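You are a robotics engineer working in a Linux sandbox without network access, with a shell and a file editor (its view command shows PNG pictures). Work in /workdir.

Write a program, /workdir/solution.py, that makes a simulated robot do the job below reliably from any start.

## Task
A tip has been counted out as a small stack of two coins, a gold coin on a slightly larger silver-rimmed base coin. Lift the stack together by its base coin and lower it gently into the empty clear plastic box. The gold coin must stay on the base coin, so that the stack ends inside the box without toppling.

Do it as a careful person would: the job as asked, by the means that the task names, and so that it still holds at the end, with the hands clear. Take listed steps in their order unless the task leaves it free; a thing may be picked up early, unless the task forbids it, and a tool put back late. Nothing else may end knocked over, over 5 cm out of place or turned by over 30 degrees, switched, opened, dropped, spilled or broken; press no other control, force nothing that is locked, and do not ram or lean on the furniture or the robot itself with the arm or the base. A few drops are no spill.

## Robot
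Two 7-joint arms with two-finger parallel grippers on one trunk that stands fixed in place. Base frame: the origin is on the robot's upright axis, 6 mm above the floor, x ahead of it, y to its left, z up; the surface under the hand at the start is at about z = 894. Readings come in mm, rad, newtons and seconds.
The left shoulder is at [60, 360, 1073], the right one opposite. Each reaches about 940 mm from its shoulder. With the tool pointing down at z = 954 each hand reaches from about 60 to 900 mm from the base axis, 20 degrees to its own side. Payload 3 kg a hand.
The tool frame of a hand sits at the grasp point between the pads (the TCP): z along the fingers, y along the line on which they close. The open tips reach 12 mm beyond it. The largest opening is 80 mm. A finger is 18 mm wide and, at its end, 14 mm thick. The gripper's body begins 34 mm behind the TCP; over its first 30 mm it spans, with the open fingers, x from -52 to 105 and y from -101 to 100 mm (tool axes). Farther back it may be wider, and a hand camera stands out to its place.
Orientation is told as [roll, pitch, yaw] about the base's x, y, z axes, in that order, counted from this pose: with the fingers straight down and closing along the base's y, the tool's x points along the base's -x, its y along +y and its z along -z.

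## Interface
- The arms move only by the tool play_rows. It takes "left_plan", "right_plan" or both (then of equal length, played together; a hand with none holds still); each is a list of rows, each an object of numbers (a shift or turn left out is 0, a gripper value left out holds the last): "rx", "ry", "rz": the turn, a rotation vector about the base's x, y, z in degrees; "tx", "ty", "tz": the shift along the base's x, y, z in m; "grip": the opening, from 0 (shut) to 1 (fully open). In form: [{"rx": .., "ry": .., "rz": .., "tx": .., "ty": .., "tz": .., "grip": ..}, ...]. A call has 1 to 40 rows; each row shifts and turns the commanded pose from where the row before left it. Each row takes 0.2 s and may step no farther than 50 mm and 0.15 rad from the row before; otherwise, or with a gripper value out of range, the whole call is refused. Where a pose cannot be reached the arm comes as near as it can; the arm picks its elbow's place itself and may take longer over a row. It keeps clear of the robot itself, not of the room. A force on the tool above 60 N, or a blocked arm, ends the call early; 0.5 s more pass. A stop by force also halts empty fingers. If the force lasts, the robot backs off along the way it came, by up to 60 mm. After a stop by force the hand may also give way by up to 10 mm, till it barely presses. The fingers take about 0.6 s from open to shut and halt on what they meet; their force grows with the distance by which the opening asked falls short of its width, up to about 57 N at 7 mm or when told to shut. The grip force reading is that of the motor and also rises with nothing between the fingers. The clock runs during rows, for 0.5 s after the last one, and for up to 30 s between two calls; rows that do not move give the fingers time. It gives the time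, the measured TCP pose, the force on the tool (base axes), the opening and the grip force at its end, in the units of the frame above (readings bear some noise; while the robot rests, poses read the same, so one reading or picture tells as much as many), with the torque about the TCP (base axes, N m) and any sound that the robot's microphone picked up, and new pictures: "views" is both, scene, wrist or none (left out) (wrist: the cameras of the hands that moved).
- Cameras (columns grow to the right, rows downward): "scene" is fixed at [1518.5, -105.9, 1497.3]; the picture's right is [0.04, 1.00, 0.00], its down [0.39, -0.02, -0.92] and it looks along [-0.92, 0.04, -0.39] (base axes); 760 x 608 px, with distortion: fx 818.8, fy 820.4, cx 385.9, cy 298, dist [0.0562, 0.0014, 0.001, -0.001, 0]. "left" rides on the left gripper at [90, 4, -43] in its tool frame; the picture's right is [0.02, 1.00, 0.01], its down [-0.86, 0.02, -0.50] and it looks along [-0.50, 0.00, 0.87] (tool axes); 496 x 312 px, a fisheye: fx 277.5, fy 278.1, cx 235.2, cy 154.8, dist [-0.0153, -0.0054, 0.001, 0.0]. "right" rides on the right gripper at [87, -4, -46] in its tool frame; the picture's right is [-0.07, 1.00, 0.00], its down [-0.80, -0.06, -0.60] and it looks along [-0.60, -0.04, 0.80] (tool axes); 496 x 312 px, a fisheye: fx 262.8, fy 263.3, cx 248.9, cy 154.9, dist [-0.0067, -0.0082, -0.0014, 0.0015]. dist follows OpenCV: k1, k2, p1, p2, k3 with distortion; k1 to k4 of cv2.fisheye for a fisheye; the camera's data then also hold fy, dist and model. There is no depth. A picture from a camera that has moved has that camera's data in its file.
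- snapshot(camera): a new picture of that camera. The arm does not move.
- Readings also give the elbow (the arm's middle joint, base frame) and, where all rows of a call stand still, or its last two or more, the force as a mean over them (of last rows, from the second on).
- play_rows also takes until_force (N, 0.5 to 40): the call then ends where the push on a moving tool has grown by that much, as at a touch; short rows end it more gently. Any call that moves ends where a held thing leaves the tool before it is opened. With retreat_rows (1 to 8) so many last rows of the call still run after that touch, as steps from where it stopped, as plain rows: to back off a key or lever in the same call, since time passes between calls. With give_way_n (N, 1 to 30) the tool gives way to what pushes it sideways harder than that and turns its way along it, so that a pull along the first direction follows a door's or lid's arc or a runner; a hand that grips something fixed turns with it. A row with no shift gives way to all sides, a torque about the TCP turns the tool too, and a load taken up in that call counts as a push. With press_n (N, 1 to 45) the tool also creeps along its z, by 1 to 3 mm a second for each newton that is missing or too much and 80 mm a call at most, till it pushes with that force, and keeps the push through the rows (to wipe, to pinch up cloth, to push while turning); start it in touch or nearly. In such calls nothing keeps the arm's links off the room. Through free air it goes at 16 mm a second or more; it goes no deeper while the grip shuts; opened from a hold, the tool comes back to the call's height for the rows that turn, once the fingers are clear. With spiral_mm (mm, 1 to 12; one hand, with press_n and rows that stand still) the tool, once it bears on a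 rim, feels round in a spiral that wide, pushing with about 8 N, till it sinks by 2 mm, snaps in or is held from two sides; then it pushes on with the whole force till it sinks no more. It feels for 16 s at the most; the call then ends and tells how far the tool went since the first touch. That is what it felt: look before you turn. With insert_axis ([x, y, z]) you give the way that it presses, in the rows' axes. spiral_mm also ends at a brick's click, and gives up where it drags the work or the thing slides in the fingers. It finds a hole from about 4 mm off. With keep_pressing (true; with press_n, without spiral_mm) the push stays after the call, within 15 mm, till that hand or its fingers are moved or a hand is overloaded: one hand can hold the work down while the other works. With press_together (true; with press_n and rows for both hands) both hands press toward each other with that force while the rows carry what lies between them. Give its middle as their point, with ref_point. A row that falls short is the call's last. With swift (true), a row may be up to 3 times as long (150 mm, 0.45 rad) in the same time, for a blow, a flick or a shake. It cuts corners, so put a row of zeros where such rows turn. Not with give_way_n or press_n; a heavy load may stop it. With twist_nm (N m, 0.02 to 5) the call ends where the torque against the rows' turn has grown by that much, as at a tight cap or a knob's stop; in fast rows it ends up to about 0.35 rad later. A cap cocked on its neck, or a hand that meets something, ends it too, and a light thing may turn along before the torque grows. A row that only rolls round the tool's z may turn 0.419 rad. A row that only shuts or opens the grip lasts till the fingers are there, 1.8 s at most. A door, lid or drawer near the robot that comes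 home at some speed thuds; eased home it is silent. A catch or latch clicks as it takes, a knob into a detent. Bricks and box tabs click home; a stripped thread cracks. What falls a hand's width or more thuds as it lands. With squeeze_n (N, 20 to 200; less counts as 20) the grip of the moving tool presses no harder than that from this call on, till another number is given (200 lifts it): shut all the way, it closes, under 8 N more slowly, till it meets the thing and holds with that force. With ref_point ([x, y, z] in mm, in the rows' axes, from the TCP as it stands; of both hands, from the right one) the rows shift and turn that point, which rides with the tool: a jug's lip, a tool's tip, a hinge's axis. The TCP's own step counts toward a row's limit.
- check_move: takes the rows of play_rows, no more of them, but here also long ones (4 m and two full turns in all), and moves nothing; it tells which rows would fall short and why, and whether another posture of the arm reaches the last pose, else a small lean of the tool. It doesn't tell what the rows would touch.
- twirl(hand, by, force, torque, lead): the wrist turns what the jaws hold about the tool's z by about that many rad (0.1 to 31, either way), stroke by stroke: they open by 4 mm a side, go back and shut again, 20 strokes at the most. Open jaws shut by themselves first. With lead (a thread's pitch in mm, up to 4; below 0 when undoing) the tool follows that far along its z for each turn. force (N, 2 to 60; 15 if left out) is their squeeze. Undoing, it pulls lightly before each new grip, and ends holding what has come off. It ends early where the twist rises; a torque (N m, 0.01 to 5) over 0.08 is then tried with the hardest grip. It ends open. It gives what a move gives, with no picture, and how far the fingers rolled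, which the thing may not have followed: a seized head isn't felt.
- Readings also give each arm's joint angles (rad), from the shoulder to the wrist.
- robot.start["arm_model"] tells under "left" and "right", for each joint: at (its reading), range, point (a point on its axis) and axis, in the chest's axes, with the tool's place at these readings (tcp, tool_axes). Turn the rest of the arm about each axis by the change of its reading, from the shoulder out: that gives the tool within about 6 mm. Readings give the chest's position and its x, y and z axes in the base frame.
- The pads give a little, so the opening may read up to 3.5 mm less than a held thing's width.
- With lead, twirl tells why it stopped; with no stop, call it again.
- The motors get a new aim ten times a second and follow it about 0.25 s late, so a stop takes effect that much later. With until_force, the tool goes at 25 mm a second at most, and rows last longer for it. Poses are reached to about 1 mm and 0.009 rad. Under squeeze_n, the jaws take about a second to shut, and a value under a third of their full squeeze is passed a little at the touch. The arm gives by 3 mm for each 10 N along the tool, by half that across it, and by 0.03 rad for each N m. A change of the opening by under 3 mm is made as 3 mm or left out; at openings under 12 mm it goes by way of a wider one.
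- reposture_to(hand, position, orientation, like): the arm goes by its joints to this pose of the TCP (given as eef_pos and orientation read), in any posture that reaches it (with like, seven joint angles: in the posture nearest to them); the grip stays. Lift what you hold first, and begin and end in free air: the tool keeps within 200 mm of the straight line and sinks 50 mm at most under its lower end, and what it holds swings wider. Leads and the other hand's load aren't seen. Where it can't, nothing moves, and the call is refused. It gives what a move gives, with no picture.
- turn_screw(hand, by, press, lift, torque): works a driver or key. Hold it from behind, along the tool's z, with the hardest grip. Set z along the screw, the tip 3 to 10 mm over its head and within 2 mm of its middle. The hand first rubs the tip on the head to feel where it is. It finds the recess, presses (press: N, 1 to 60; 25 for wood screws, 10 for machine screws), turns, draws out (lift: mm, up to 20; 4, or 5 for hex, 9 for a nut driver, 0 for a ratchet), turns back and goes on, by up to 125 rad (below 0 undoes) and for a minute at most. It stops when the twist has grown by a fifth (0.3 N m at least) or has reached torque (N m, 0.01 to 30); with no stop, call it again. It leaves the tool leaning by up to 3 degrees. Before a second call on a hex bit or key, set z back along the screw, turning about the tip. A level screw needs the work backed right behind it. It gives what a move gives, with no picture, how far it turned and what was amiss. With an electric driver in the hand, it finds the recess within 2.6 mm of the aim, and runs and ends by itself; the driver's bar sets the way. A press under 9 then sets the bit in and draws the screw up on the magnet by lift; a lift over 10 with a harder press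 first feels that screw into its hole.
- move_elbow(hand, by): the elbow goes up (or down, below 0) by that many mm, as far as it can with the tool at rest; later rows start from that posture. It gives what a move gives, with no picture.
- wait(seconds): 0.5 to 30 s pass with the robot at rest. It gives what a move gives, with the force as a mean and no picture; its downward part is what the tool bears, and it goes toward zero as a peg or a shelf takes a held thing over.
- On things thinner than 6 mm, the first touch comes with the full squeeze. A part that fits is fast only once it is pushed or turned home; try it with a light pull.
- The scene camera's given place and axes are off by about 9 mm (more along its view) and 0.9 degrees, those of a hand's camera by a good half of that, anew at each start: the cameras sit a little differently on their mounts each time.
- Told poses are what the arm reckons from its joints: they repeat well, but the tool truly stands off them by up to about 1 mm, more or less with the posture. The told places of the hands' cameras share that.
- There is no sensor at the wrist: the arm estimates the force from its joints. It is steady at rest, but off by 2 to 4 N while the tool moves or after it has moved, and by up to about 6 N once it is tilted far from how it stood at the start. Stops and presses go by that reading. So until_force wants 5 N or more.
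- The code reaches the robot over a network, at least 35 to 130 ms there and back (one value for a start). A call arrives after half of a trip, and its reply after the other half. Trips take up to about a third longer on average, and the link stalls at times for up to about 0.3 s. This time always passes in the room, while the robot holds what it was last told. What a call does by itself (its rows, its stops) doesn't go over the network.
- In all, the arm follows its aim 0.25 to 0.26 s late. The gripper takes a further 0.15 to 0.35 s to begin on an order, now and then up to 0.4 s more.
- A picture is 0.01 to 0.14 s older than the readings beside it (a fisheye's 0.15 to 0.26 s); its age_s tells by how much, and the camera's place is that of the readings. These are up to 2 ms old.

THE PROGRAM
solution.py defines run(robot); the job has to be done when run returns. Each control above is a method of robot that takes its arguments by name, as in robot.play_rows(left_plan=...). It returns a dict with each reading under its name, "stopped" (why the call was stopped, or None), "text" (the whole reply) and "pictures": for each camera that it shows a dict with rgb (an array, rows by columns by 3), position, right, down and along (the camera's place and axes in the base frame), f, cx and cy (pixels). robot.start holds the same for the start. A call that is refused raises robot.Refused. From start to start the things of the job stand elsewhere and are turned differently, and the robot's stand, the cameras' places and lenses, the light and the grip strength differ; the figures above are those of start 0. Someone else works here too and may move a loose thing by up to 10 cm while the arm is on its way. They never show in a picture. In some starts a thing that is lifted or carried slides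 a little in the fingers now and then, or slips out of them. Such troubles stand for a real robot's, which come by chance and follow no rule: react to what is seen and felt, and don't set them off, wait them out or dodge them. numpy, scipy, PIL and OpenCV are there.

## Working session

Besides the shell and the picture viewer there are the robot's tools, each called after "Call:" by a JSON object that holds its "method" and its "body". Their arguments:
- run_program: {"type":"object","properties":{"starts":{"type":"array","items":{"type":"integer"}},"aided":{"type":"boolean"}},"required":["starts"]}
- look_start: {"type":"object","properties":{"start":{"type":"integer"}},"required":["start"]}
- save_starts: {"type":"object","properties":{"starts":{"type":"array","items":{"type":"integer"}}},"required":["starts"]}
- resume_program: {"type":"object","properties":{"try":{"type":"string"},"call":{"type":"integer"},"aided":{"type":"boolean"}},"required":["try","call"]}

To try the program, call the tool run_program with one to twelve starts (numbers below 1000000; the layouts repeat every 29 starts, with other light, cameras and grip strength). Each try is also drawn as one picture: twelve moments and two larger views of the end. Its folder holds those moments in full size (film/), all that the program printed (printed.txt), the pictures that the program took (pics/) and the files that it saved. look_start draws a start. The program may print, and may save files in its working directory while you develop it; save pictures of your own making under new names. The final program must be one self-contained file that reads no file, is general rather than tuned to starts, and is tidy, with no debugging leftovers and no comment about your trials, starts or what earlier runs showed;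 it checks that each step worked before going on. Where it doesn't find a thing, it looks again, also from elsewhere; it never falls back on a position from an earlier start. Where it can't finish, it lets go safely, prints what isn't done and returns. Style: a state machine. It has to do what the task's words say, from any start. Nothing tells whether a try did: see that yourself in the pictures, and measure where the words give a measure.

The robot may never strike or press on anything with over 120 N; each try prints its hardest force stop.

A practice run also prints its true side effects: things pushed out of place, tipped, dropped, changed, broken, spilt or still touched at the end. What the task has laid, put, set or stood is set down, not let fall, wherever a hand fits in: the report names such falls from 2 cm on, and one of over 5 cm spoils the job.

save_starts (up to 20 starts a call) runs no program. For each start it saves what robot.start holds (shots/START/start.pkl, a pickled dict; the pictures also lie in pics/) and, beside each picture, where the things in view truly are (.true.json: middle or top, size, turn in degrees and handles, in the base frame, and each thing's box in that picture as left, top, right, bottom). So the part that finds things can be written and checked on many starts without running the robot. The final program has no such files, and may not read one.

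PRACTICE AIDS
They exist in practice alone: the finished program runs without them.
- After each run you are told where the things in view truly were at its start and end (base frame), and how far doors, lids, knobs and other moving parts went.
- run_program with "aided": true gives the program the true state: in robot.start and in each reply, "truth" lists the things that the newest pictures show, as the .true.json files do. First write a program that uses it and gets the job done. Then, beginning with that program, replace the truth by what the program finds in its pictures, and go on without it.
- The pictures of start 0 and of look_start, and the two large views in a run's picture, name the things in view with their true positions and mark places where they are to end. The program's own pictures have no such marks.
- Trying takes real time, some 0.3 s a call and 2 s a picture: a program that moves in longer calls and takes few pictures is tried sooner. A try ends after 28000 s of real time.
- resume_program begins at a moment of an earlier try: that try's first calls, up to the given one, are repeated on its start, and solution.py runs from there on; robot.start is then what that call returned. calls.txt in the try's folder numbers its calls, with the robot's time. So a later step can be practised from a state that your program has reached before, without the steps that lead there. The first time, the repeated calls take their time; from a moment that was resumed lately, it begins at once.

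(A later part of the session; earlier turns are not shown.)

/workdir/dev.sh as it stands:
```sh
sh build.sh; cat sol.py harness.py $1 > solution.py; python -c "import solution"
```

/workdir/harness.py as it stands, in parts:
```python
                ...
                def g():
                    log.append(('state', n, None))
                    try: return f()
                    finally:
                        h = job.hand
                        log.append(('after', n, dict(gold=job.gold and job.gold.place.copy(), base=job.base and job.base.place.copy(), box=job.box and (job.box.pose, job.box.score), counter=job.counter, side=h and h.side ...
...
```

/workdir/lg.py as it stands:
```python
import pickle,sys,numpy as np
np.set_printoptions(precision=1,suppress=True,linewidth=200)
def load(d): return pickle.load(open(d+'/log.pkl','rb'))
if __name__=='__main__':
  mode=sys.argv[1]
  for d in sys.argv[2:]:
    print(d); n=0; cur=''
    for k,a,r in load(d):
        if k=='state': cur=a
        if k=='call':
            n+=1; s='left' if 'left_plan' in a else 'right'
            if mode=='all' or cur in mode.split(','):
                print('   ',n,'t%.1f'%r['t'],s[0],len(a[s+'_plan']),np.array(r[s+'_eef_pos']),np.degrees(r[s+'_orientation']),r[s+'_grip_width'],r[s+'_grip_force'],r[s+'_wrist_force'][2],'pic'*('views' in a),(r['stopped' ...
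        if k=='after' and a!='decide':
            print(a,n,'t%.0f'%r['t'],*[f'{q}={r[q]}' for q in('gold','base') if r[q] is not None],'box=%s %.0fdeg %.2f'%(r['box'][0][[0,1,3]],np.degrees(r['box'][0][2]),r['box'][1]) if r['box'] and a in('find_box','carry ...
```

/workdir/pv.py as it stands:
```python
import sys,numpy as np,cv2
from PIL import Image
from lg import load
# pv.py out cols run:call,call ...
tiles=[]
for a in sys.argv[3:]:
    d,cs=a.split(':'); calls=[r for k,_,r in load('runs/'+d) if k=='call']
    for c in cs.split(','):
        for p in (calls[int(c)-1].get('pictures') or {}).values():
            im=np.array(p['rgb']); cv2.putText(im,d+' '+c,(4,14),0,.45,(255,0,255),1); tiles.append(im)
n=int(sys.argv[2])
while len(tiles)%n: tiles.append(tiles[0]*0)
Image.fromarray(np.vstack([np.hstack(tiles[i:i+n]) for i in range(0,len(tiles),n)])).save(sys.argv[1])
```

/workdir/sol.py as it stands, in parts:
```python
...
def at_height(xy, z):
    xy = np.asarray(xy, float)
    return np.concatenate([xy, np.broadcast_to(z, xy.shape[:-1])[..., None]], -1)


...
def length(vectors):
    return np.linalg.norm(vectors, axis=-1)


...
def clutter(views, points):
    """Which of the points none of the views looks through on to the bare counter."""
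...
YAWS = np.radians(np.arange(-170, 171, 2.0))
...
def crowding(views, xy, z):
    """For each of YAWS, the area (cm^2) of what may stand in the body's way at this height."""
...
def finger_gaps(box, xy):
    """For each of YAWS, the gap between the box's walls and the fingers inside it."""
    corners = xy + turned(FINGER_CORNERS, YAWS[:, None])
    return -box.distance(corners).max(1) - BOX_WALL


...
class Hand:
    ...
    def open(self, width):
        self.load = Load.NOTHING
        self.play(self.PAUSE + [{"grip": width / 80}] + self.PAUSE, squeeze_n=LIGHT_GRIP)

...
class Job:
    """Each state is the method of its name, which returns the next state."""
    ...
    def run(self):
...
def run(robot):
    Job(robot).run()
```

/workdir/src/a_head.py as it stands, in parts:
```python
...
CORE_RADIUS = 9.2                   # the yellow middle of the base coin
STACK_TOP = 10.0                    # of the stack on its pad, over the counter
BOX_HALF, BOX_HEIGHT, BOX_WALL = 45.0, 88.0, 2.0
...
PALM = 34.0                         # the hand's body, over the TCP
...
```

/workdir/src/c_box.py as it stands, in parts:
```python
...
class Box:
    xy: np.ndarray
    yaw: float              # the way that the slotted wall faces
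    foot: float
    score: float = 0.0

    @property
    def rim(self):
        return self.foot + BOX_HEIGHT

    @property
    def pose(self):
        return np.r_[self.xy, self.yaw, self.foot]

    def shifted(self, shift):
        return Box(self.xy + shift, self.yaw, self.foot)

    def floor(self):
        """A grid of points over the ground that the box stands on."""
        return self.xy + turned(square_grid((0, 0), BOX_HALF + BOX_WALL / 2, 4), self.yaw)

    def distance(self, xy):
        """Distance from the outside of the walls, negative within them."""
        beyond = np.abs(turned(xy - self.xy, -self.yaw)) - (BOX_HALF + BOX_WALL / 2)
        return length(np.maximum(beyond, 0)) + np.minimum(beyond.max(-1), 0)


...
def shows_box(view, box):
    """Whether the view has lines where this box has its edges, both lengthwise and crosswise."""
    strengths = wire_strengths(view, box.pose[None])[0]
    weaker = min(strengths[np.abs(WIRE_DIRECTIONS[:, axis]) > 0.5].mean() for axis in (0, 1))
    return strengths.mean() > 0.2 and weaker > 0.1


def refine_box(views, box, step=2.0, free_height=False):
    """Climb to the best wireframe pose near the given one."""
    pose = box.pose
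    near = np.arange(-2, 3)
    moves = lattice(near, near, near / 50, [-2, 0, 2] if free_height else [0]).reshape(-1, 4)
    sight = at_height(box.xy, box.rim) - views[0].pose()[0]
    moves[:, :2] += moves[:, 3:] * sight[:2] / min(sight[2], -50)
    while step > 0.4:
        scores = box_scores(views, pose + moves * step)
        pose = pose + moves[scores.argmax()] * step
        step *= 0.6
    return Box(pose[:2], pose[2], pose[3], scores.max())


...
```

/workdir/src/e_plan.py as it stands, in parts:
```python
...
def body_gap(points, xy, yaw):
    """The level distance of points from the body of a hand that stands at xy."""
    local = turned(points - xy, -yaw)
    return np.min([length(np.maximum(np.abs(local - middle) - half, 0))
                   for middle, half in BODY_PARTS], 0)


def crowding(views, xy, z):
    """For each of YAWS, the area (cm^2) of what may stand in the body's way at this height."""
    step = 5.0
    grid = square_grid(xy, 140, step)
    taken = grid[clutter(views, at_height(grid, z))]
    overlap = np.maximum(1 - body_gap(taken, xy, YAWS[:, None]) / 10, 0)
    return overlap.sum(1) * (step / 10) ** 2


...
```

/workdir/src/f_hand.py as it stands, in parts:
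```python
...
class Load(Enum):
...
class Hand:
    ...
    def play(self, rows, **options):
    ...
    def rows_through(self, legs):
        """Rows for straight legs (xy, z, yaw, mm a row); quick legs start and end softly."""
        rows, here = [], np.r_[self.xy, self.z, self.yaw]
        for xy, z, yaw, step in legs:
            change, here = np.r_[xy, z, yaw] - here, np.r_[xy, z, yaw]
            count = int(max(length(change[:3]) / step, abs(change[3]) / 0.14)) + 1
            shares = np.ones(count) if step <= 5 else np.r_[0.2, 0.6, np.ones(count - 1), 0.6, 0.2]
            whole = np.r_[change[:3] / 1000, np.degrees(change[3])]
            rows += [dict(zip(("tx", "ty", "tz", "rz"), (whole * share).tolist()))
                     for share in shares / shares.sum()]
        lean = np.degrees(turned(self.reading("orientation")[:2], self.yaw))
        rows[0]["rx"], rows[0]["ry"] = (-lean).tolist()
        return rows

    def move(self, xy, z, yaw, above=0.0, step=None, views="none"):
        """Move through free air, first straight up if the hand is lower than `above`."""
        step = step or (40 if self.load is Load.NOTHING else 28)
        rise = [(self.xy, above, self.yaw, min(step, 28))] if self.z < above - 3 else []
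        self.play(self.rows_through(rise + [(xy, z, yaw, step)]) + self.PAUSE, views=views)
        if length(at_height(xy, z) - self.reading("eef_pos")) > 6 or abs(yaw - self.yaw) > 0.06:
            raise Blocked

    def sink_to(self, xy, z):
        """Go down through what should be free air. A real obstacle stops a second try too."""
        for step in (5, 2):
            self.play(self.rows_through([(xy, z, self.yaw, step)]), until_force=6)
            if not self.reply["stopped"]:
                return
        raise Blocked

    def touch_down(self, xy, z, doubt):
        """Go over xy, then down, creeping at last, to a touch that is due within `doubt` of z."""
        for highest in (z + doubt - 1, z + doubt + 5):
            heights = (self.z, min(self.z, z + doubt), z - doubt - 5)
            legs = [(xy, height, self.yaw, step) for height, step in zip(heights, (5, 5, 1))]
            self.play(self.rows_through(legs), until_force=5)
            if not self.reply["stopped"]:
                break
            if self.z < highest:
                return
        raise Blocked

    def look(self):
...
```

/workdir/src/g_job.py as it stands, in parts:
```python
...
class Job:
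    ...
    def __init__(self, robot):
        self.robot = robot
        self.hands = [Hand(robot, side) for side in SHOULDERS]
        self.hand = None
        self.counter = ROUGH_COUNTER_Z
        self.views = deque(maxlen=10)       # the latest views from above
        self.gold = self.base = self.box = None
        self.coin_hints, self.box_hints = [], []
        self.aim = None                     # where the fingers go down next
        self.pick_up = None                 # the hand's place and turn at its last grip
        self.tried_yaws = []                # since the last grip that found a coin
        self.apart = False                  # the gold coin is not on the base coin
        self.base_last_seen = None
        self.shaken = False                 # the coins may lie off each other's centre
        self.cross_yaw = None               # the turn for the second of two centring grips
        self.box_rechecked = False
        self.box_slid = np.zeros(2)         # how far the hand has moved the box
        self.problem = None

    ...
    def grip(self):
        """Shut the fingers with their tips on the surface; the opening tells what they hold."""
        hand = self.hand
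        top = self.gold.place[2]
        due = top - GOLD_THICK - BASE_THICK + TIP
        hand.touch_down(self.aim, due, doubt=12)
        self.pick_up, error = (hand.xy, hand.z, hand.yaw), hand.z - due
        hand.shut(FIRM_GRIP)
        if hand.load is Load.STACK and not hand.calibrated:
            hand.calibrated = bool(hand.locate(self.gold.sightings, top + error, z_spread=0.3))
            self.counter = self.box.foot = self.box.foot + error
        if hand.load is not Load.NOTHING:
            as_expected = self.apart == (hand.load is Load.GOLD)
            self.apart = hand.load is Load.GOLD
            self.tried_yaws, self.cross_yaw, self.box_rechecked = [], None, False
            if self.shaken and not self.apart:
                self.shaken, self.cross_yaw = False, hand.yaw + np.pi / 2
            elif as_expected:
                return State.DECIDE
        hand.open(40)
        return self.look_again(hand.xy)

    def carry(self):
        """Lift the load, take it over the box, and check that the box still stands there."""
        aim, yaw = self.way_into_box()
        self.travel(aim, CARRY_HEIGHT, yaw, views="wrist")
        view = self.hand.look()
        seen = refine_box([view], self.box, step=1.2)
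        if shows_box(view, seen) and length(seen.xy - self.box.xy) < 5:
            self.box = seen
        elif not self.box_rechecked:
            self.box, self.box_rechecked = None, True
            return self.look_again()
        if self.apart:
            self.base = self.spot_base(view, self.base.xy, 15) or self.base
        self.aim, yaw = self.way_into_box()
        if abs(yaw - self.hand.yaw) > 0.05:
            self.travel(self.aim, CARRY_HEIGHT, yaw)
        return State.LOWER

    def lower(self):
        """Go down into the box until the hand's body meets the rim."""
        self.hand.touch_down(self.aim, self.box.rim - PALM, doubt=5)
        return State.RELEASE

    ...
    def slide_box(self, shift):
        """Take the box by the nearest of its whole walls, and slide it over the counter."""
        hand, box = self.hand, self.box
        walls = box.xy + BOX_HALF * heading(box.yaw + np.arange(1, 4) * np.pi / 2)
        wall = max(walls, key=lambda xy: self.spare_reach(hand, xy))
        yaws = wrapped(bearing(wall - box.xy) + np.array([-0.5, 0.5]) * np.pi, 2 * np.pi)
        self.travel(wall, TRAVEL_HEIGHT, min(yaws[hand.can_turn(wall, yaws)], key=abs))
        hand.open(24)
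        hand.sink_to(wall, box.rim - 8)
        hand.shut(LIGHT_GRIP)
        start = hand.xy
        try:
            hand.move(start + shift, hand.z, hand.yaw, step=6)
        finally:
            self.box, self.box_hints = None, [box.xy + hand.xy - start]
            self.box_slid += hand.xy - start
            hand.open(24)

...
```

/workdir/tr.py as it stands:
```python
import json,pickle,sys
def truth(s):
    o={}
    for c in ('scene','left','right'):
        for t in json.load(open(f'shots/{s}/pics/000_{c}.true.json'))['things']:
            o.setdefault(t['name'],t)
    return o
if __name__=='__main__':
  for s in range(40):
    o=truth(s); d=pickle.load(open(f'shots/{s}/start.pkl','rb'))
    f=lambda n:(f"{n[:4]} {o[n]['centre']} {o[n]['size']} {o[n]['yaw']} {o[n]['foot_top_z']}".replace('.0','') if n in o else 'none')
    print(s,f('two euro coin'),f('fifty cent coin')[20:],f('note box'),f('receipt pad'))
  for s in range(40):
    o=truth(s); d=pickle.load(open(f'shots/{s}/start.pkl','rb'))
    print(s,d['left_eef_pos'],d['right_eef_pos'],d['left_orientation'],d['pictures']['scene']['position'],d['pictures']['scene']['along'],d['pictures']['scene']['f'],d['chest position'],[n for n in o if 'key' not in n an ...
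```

View /workdir/v/m.png

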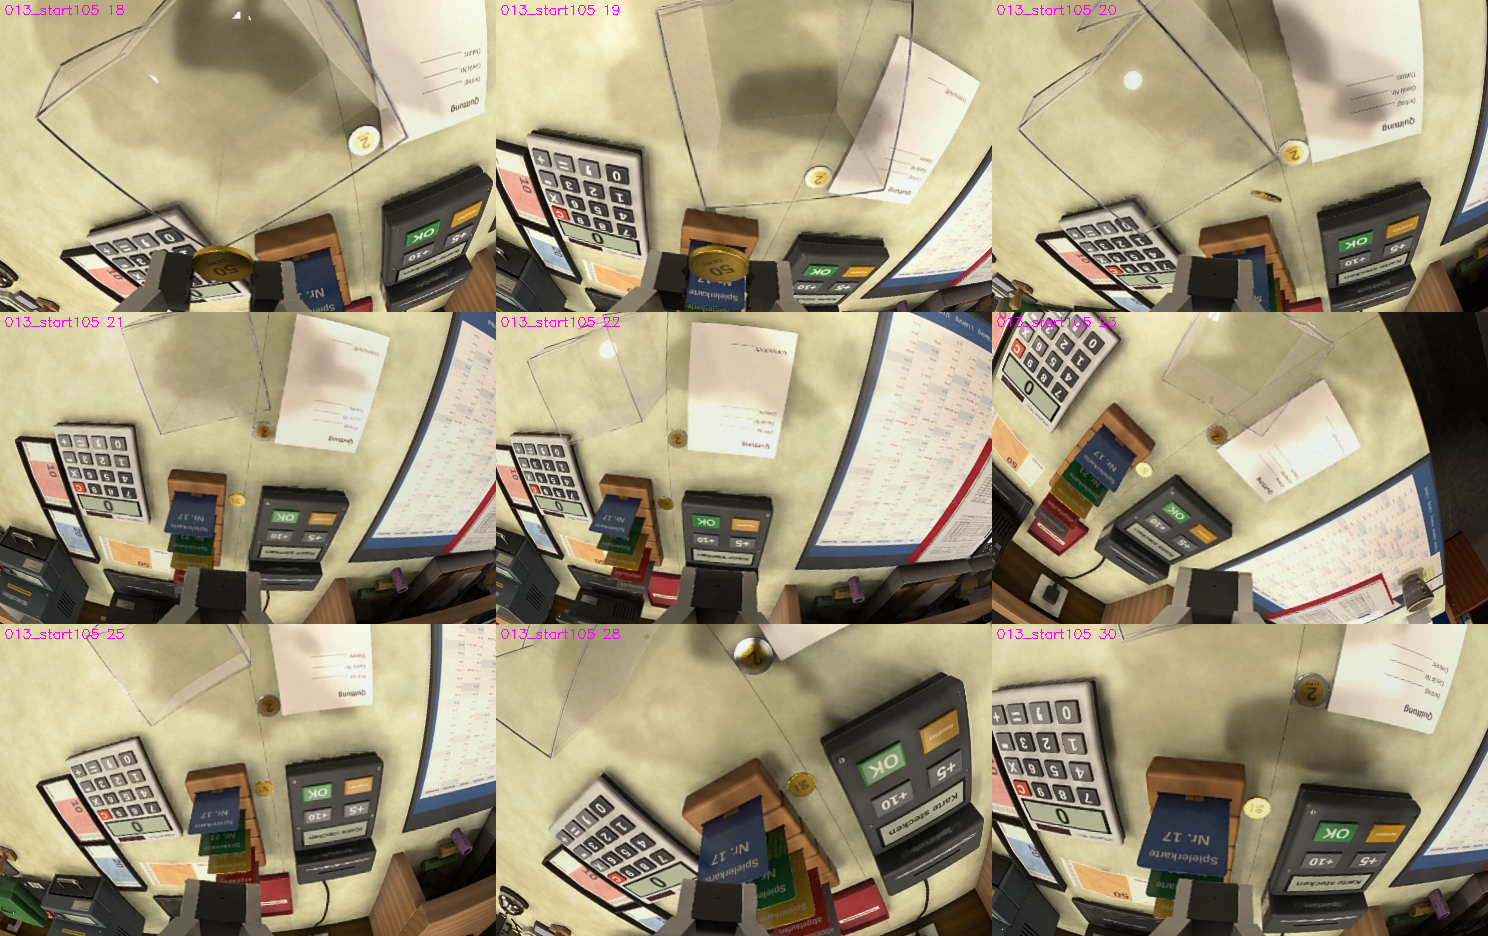

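```bash
cd /workdir && python - <<'E'
import glob,json,numpy as np
S={}
for f in glob.glob('shots/*/pics/*scene*.true.json'):
    for t in json.load(open(f)) if isinstance(json.load(open(f)),list) else json.load(open(f)).get('things',[]):
        S.setdefault(t['name'],[]).append(t.get('size'))
for k,v in S.items():
    try:
        v=np.array(v,float); print(k,len(v),v.min(0),v.max(0))
    except Exception as e: print(k,v[:1])
E
python lg.py grip,carry,lower,release runs/013_start102 runs/013_start104 runs/013_start100 | cut -c1-170; cat data.py | head -40
```

```text
two euro coin 40 [26. 26.  2.] [26. 26.  2.]
note box 40 [92. 92. 88.] [92. 92. 88.]
fifty cent coin 37 [24. 24.  2.] [24. 24.  2.]
receipt pad 37 [105. 148.   6.] [105. 148.   6.]
plus key 30 nan nan
equals key 30 nan nan
minus key 24 nan nan
pay out key 24 nan nan
ten euro banknote 11 nan nan
comma key 29 nan nan
ok key 20 nan nan
three key 23 nan nan
times key 11 nan nan
zero key 22 nan nan
two key 16 nan nan
player card 34 [54.  1. 86.] [54.  1. 86.]
plus five key 17 nan nan
plus ten key 14 nan nan
one key 13 nan nan
desk pad 3 [600. 483.   3.] [600. 483.   3.]
mug 3 [98. 70. 83.] [98. 70. 83.]
card terminal 5 [120. 190.  56.] [120. 190.  56.]
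six key 8 nan nan
five key 4 nan nan
four key 2 nan nan
clear key 2 nan nan
runs/013_start102
survey 1 t0  yaw 0 w 80.0
find_gold 5 t22 gold=[621.9 107.4 915.6]  yaw 46 w 80.0
find_box 9 t35 gold=[621.9 107.4 915.6] box=[592.7 -53.9 908.2] 39deg 0.39 yaw 23 w 80.0
approach 17 t51 gold=[622.  107.5 922.5]  yaw 24 w 40.0
    18 t56.2 l 33 [622.6 107.2 927.2] [ 0.  -0.1 24.1] 40.0 0.1 1.6  stopped in row 22 (left hand): the force on the to 
    19 t57.8 l 3 [622.2 107.9 927.6] [ 0.  -0.1 24.1] 23.9 37.6 1.5   
grip 19 t58 gold=[622.  107.5 922.5] box=[592.7 -53.9 905.5] 39deg 0.39 yaw 24 w 23.9
    20 t62.0 l 18 [ 592.7  -54.6 1017.2] [ 0.   0.2 -4.2] 23.9 37.8 -0.1 pic  
carry 20 t62 gold=[622.  107.5 922.5] box=[595.4 -53.  905.5] 38deg 0.29 yaw -4 w 23.9
    21 t66.4 l 28 [595.8 -52.5 963.2] [ 0.1 -0.2 -4. ] 23.9 38.5 1.4  stopped in row 18 (left hand): the force on the to 
lower 21 t66 gold=[622.  107.5 922.5]  yaw -4 w 23.9
    22 t68.0 l 5 [594.7 -52.8 963.3] [ 0.2 -0.2 -4. ] 30.1 0.0 1.0   
release 22 t68  yaw -4 w 30.1
find_gold 27 t84 gold=[595.2 -51.9 916.6]  yaw -0 w 30.1
find_box 29 t90 gold=[595.2 -51.9 916.6] box=[594.5 -53.3 911.1] 39deg 0.63 yaw 22 w 30.1
finish 30 t93 gold=[595.2 -51.9 916.6]  yaw 0 w 30.1
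runs/013_start104
survey 1 t0  yaw 0 w 80.1
find_gold 5 t21 gold=[658.4 150.  906.3]  yaw 46 w 80.1
find_box 7 t28 gold=[658.4 150.  906.3] box=[ 565.1 -155.3  897.2] 276deg 0.63 yaw 23 w 80.1
approach 15 t45 gold=[658.4 150.  905.2]  yaw 0 w 41.0
    16 t49.1 l 33 [658.1 150.  915.4] [0.  0.2 0. ] 41.0 0.0 0.9  stopped in row 16 (left hand): the force on the to 
    17 t51.1 l 3 [658.2 149.9 915.7] [-0.4  0.1  0. ] 24.0 29.9 0.7   
grip 17 t51 gold=[658.4 150.  905.2] box=[ 565.1 -155.3  900. ] 276deg 0.63 yaw 0 w 24.0
    18 t57.4 l 29 [ 565.1 -155.  1011.5] [   0.1    0.  -129.7] 24.0 30.1 -1.0 pic  
carry 18 t57 gold=[658.4 150.  905.2] box=[ 564.9 -154.4  900. ] 277deg 0.29 yaw -130 w 24.0
    19 t63.2 l 28 [ 565.3 -154.9  950.8] [   0.1    0.  -129.7] 24.0 30.5 -0.7  stopped in row 25 (left hand): the force on the to 
lower 19 t63 gold=[658.4 150.  905.2]  yaw -130 w 24.0
    20 t65.2 l 5 [ 565.3 -154.8  950.8] [   0.1    0.  -129.7] 30.3 0.2 -0.8   
release 20 t65  yaw -130 w 30.3
find_gold 24 t82 gold=[ 565.  -157.8  906.8]  yaw 46 w 30.3
find_box 26 t89 gold=[ 565.  -157.8  906.8] box=[ 565.  -155.9  899.4] 276deg 0.58 yaw 23 w 30.3
finish 27 t92 gold=[ 565.  -157.8  906.8]  yaw -0 w 30.3
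runs/013_start100
survey 1 t0  yaw 0 w 80.0
find_gold 5 t21 gold=[697.5 161.3 913.9]  yaw 46 w 80.0
find_box 7 t28 gold=[697.5 161.3 913.9] box=[722.2 -22.6 905.3] 224deg 0.64 yaw 23 w 80.0
approach 15 t43 gold=[697.4 161.3 917.4]  yaw -14 w 41.6
    16 t46.7 l 33 [697.5 160.7 926.8] [  0.2  -0.1 -14. ] 41.6 0.1 0.8  stopped in row 15 (left hand): the force on the to 
    17 t48.5 l 3 [697.8 160.7 927.6] [  0.    0.1 -14. ] 0.0 28.4 -1.8   
    18 t50.5 l 5 [697.8 160.7 927.6] [  0.    0.1 -14. ] 40.0 0.1 -1.8   
grip 18 t50 box=[722.2 -22.6 905.3] 224deg 0.64 yaw -14 w 40.0
find_gold 22 t64 gold=[698.1 161.3 916.9]  yaw 46 w 40.0
find_box 24 t71 gold=[698.1 161.3 916.9] box=[722.8 -22.1 906.8] 224deg 0.68 yaw 23 w 40.0
approach 32 t85 gold=[698.1 161.3 918.5]  yaw 46 w 40.0
    33 t89.8 l 33 [697.6 161.4 922.7] [ 0.2  0.1 46.1] 40.0 0.1 2.0  stopped in row 22 (left hand): the force on the to 
    34 t91.4 l 3 [697.5 161.4 922.7] [ 0.2  0.1 46.1] 23.8 36.7 1.3   
grip 34 t91 gold=[698.1 161.3 918.5] box=[722.8 -22.1 903.6] 224deg 0.68 yaw 46 w 23.8
    35 t95.8 l 19 [ 722.8  -21.4 1015.3] [-0.2 -0.3  0.1] 23.8 36.9 0.4 pic  
carry 35 t96  yaw 0 w 23.8
find_box 37 t102 box=[722.7 -22.  906. ] 224deg 0.67 yaw 23 w 24.1
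    38 t104.5 l 8 [ 722.6  -21.7 1017.6] [ 0.1 -0.4  0.5] 24.1 37.2 -0.2 pic  
carry 38 t104 box=[722.7 -22.  906. ] 224deg 0.67 yaw 1 w 24.1
    39 t109.8 l 28 [723.2 -22.5 958.5] [0.  0.4 0.1] 24.1 37.2 2.3  stopped in row 23 (left hand): the force on the to 
lower 39 t110  yaw 0 w 24.1
    40 t111.3 l 5 [723.2 -22.5 958.5] [0.1 0.4 0.1] 30.4 0.1 1.5   
release 40 t111  yaw 0 w 30.4
find_gold 44 t125 gold=[724.4 -21.8 911. ]  yaw 46 w 30.4
find_box 46 t132 gold=[724.4 -21.8 911. ] box=[722.3 -22.  906. ] 224deg 0.64 yaw 23 w 30.4
finish 47 t135 gold=[724.4 -21.8 911. ]  yaw 0 w 30.4
import pickle,glob,numpy as np
from tr import truth as T0
def frames(pat):
    for d in sorted(glob.glob(pat)):
        K={}
        for tag,side,r in pickle.load(open(d+'/log.pkl','rb')):
            for t in r.get('truth') or []: K[t['name']]=t
            if side and side in (r.get('pictures') or {}): yield d,tag.split()[0] if tag else '',side,r,dict(K)
def shots(S):
    for s in S: yield s,pickle.load(open(f'shots/{s}/start.pkl','rb')),T0(s)
```

```bash
cd /workdir && cat > replay.py <<'E'
import pickle,sys,numpy as np
from lg import load
import sol
np.set_printoptions(precision=1,suppress=True,linewidth=200)
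class Stop(BaseException): pass
class R:
    class Refused(Exception): pass
    def __init__(s,d,upto=None):
        L=load(d); s.start=L[0][2]; s.calls=[r for k,_,r in L if k=='call'][:upto]; s.n=0
    def play_rows(s,**k):
        if s.n>=len(s.calls): raise Stop
        s.n+=1; return s.calls[s.n-1]
def job(d,until):
    j=sol.Job(R(d))
    def stop(): raise Stop
    setattr(j,until,stop)
    try: j.run()
    except Stop: pass
    return j
if __name__=='__main__':
  for d in sys.argv[1:]:
    j=job(d,'carry'); b=j.box
    c=sol.crowding(j.views,b.xy,b.rim-10); g=sol.finger_gaps(b,b.xy)
    idx=[i for i in range(1,len(g)-1) if g[i]>=g[i-1] and g[i]>g[i+1] and g[i]>4]
    print(d,b.xy,[(int(np.degrees(sol.YAWS[i])),round(float(g[i]),1),round(float(c[i]),1)) for i in idx])
E
python replay.py runs/013_start10?
```

```text
runs/013_start100 [722.8 -22.1] [(-90, 7.6, 2.8), (0, 7.6, 0.0), (90, 7.6, 2.8)]
runs/013_start101 [ 650.1 -224.9] [(-84, 7.7, 0.0), (6, 7.7, 0.0), (96, 7.7, 0.0)]
runs/013_start102 [592.7 -53.9] [(-96, 7.8, 0.0), (-6, 7.8, 0.0), (84, 7.8, 0.0)]
runs/013_start103 [ 626.7 -186.1] [(-118, 7.8, 0.0), (-28, 7.8, 0.3), (62, 7.8, 0.0), (152, 7.8, 0.7)]
runs/013_start104 [ 565.1 -155.3] [(-128, 7.7, 19.7), (-38, 7.7, 46.5), (52, 7.7, 45.0), (142, 7.7, 14.0)]
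runs/013_start105 [651.7 -55.1] [(-118, 7.6, 2.9), (-28, 7.6, 0.0), (62, 7.6, 2.4), (152, 7.6, 2.6)]
```

```bash
cd /workdir && python pv.py v/m.png 3 013_start104:2,6,7,18,21,25
```

```text
(no output)
```

View /workdir/v/m.png

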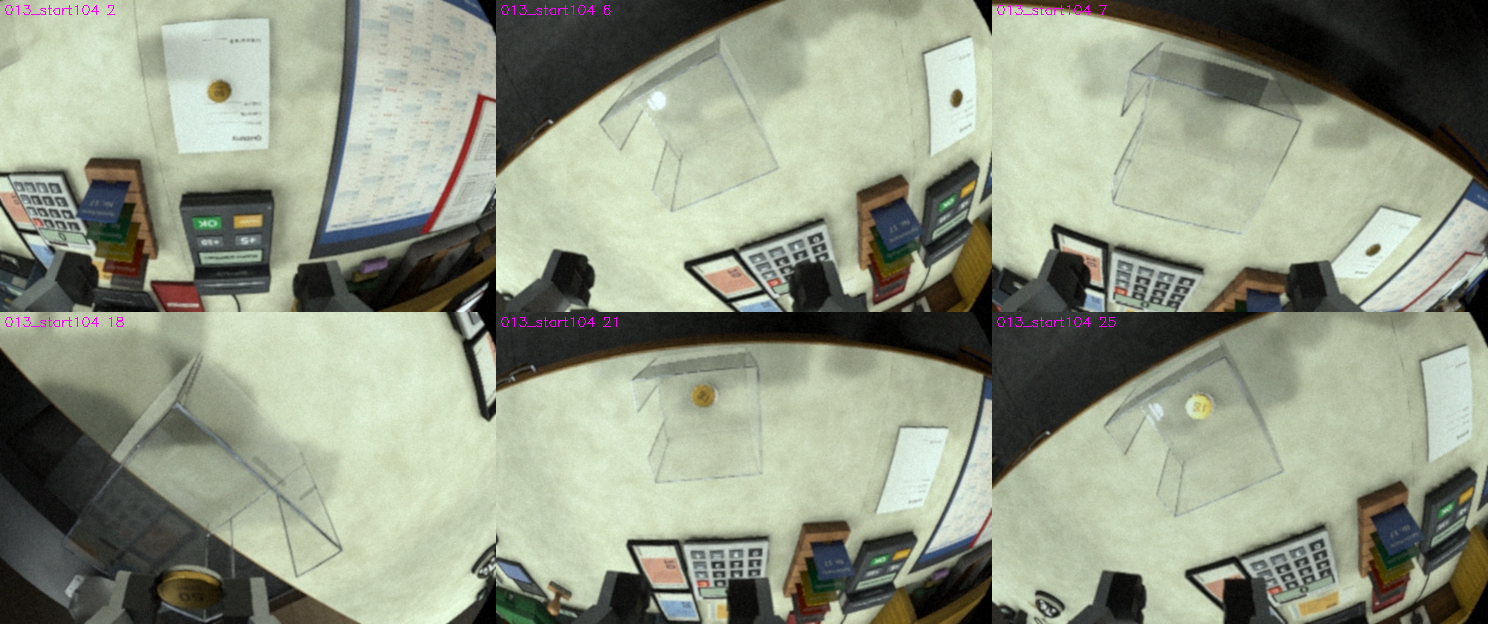

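```bash
cd /workdir && cp -r src src_v13 && python - <<'E'
import re
def sub(f,a,b):
    s=open('src/'+f).read(); assert s.count(a)==1,(f,a,s.count(a)); open('src/'+f,'w').write(s.replace(a,b))
sub('e_plan.py','''    taken = grid[clutter(views, at_height(grid, z))]
    overlap = np.maximum(1 - body_gap(taken, xy, YAWS[:, None]) / 10, 0)
''','''    taken = clutter(views, at_height(grid, z))
    past_front_edge = np.logical_or.accumulate(~taken, 0)
    overlap = np.maximum(1 - body_gap(grid[taken & past_front_edge], xy, YAWS[:, None]) / 10, 0)
''')
sub('a_head.py','STACK_TOP = 10.0 ','STACK_TOP = 10.5 ')
sub('f_hand.py','''        """Rows for straight legs (xy, z, yaw, mm a row); quick legs start and end softly."""
        rows, here = [], np.r_[self.xy, self.z, self.yaw]
        for xy, z, yaw, step in legs:
            change, here = np.r_[xy, z, yaw] - here, np.r_[xy, z, yaw]
            count = int(max(length(change[:3]) / step, abs(change[3]) / 0.14)) + 1
            shares = np.ones(count) if step <= 5 else np.r_[0.2, 0.6, np.ones(count - 1), 0.6, 0.2]
            whole = np.r_[change[:3] / 1000, np.degrees(change[3])]
            rows += [dict(zip(("tx", "ty", "tz", "rz"), (whole * share).tolist()))
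                     for share in shares / shares.sum()]
''','''        """Rows for straight legs (xy, z, yaw, mm a row), which start, bend and end softly."""
        steps, here = [], np.r_[self.xy, self.z, self.yaw]
        for xy, z, yaw, stride in legs:
            change, here = np.r_[xy, z, yaw] - here, np.r_[xy, z, yaw]
            count = int(max(length(change[:3]) / stride, abs(change[3]) / 0.14)) + 1
            steps += [np.r_[change[:3] / 1000, np.degrees(change[3])] / count] * count
        steps = ndimage.convolve1d(np.pad(steps, ((1, 1), (0, 0))), [0.25, 0.5, 0.25], axis=0)
        rows = [dict(zip(("tx", "ty", "tz", "rz"), step)) for step in steps.tolist()]
''')
sub('f_hand.py','''    def move(self, xy, z, yaw, above=0.0, step=None, views="none"):
        """Move through free air, first straight up if the hand is lower than `above`."""
        step = step or (40 if self.load is Load.NOTHING else 28)
        rise = [(self.xy, above, self.yaw, min(step, 28))] if self.z < above - 3 else []
        self.play(self.rows_through(rise + [(xy, z, yaw, step)]) + self.PAUSE, views=views)
''','''    def move(self, xy, z, yaw, above=0.0, stride=40, views="none"):
        """Move through free air, first straight up if the hand is lower than `above`."""
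        rise = [(self.xy, above, self.yaw, min(stride, 33))] if self.z < above - 3 else []
        settle = self.PAUSE[:1] if views != "none" else []
        self.play(self.rows_through(rise + [(xy, z, yaw, stride)]) + settle, views=views)
''')
sub('f_hand.py','''        for step in (5, 2):
            self.play(self.rows_through([(xy, z, self.yaw, step)]), until_force=6)
''','''        for stride in (5, 2):
            self.play(self.rows_through([(xy, z, self.yaw, stride)]), until_force=6)
''')
sub('f_hand.py','''        """Go over xy, then down, creeping at last, to a touch that is due within `doubt` of z."""
        for highest in (z + doubt - 1, z + doubt + 5):
            heights = (self.z, min(self.z, z + doubt), z - doubt - 5)
            legs = [(xy, height, self.yaw, step) for height, step in zip(heights, (5, 5, 1))]
            self.play(self.rows_through(legs), until_force=5)
            if not self.reply["stopped"]:
                break
            if self.z < highest:
                return
        raise Blocked
''','''        """Go down over xy, creeping at last, to a touch that is due within `doubt` of z.

        The force reading can feign a touch, so an early one counts only if it repeats.
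        """
        last_stop = np.inf
        for _ in range(5):
            legs = [(xy, min(self.z, z + doubt), self.yaw, 5), (xy, z - doubt - 5, self.yaw, 1)]
            self.play(self.rows_through(legs), until_force=5)
            repeated, last_stop = last_stop - self.z < 0.8, self.z
            if not self.reply["stopped"] or (repeated and self.z > z + doubt + 5):
                break
            if repeated or (self.load is not Load.NOTHING and self.z < z + 1.5):
                return
        raise Blocked
''')
sub('c_box.py','''    score: float = 0.0
''','''    score: float = 0.0
    views: tuple = ()       # that it was fitted to
''')
sub('c_box.py','return Box(pose[:2], pose[2], pose[3], scores.max())','return Box(pose[:2], pose[2], pose[3], scores.max(), tuple(views))')
sub('g_job.py','''            self.counter = self.box.foot = self.box.foot + error
''','''            self.box = refine_box(self.box.views, self.box, free_height=True)
            self.counter = self.box.foot
''')
sub('g_job.py','''        seen = refine_box([view], self.box, step=1.2)
        if shows_box(view, seen) and length(seen.xy - self.box.xy) < 5:
            self.box = seen
''','''        seen = refine_box((view, *self.box.views[-2:]), self.box, step=0.8, free_height=True)
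        self.box_confirmed = shows_box(view, seen)
        if self.box_confirmed:
            self.box = seen
''')
sub('g_job.py','''        self.hand.touch_down(self.aim, self.box.rim - PALM, doubt=5)
''','''        hand, deepest = self.hand, self.box.rim - PALM
        if self.box_confirmed:
            hand.move(self.aim, deepest + 6, hand.yaw, stride=10)
        hand.touch_down(self.aim, deepest, doubt=3)
''')
sub('g_job.py','''        if abs(yaw - self.hand.yaw) > 0.05:
''','''        if abs(yaw - self.hand.yaw) > 0.06 or length(self.aim - self.hand.xy) > 4:
''')
sub('g_job.py','''        self.box_rechecked = False
''','''        self.box_confirmed = self.box_rechecked = False
''')
sub('g_job.py','hand.yaw, step=6)','hand.yaw, stride=6)')
E
sh dev.sh
```

```text
(no output)
```

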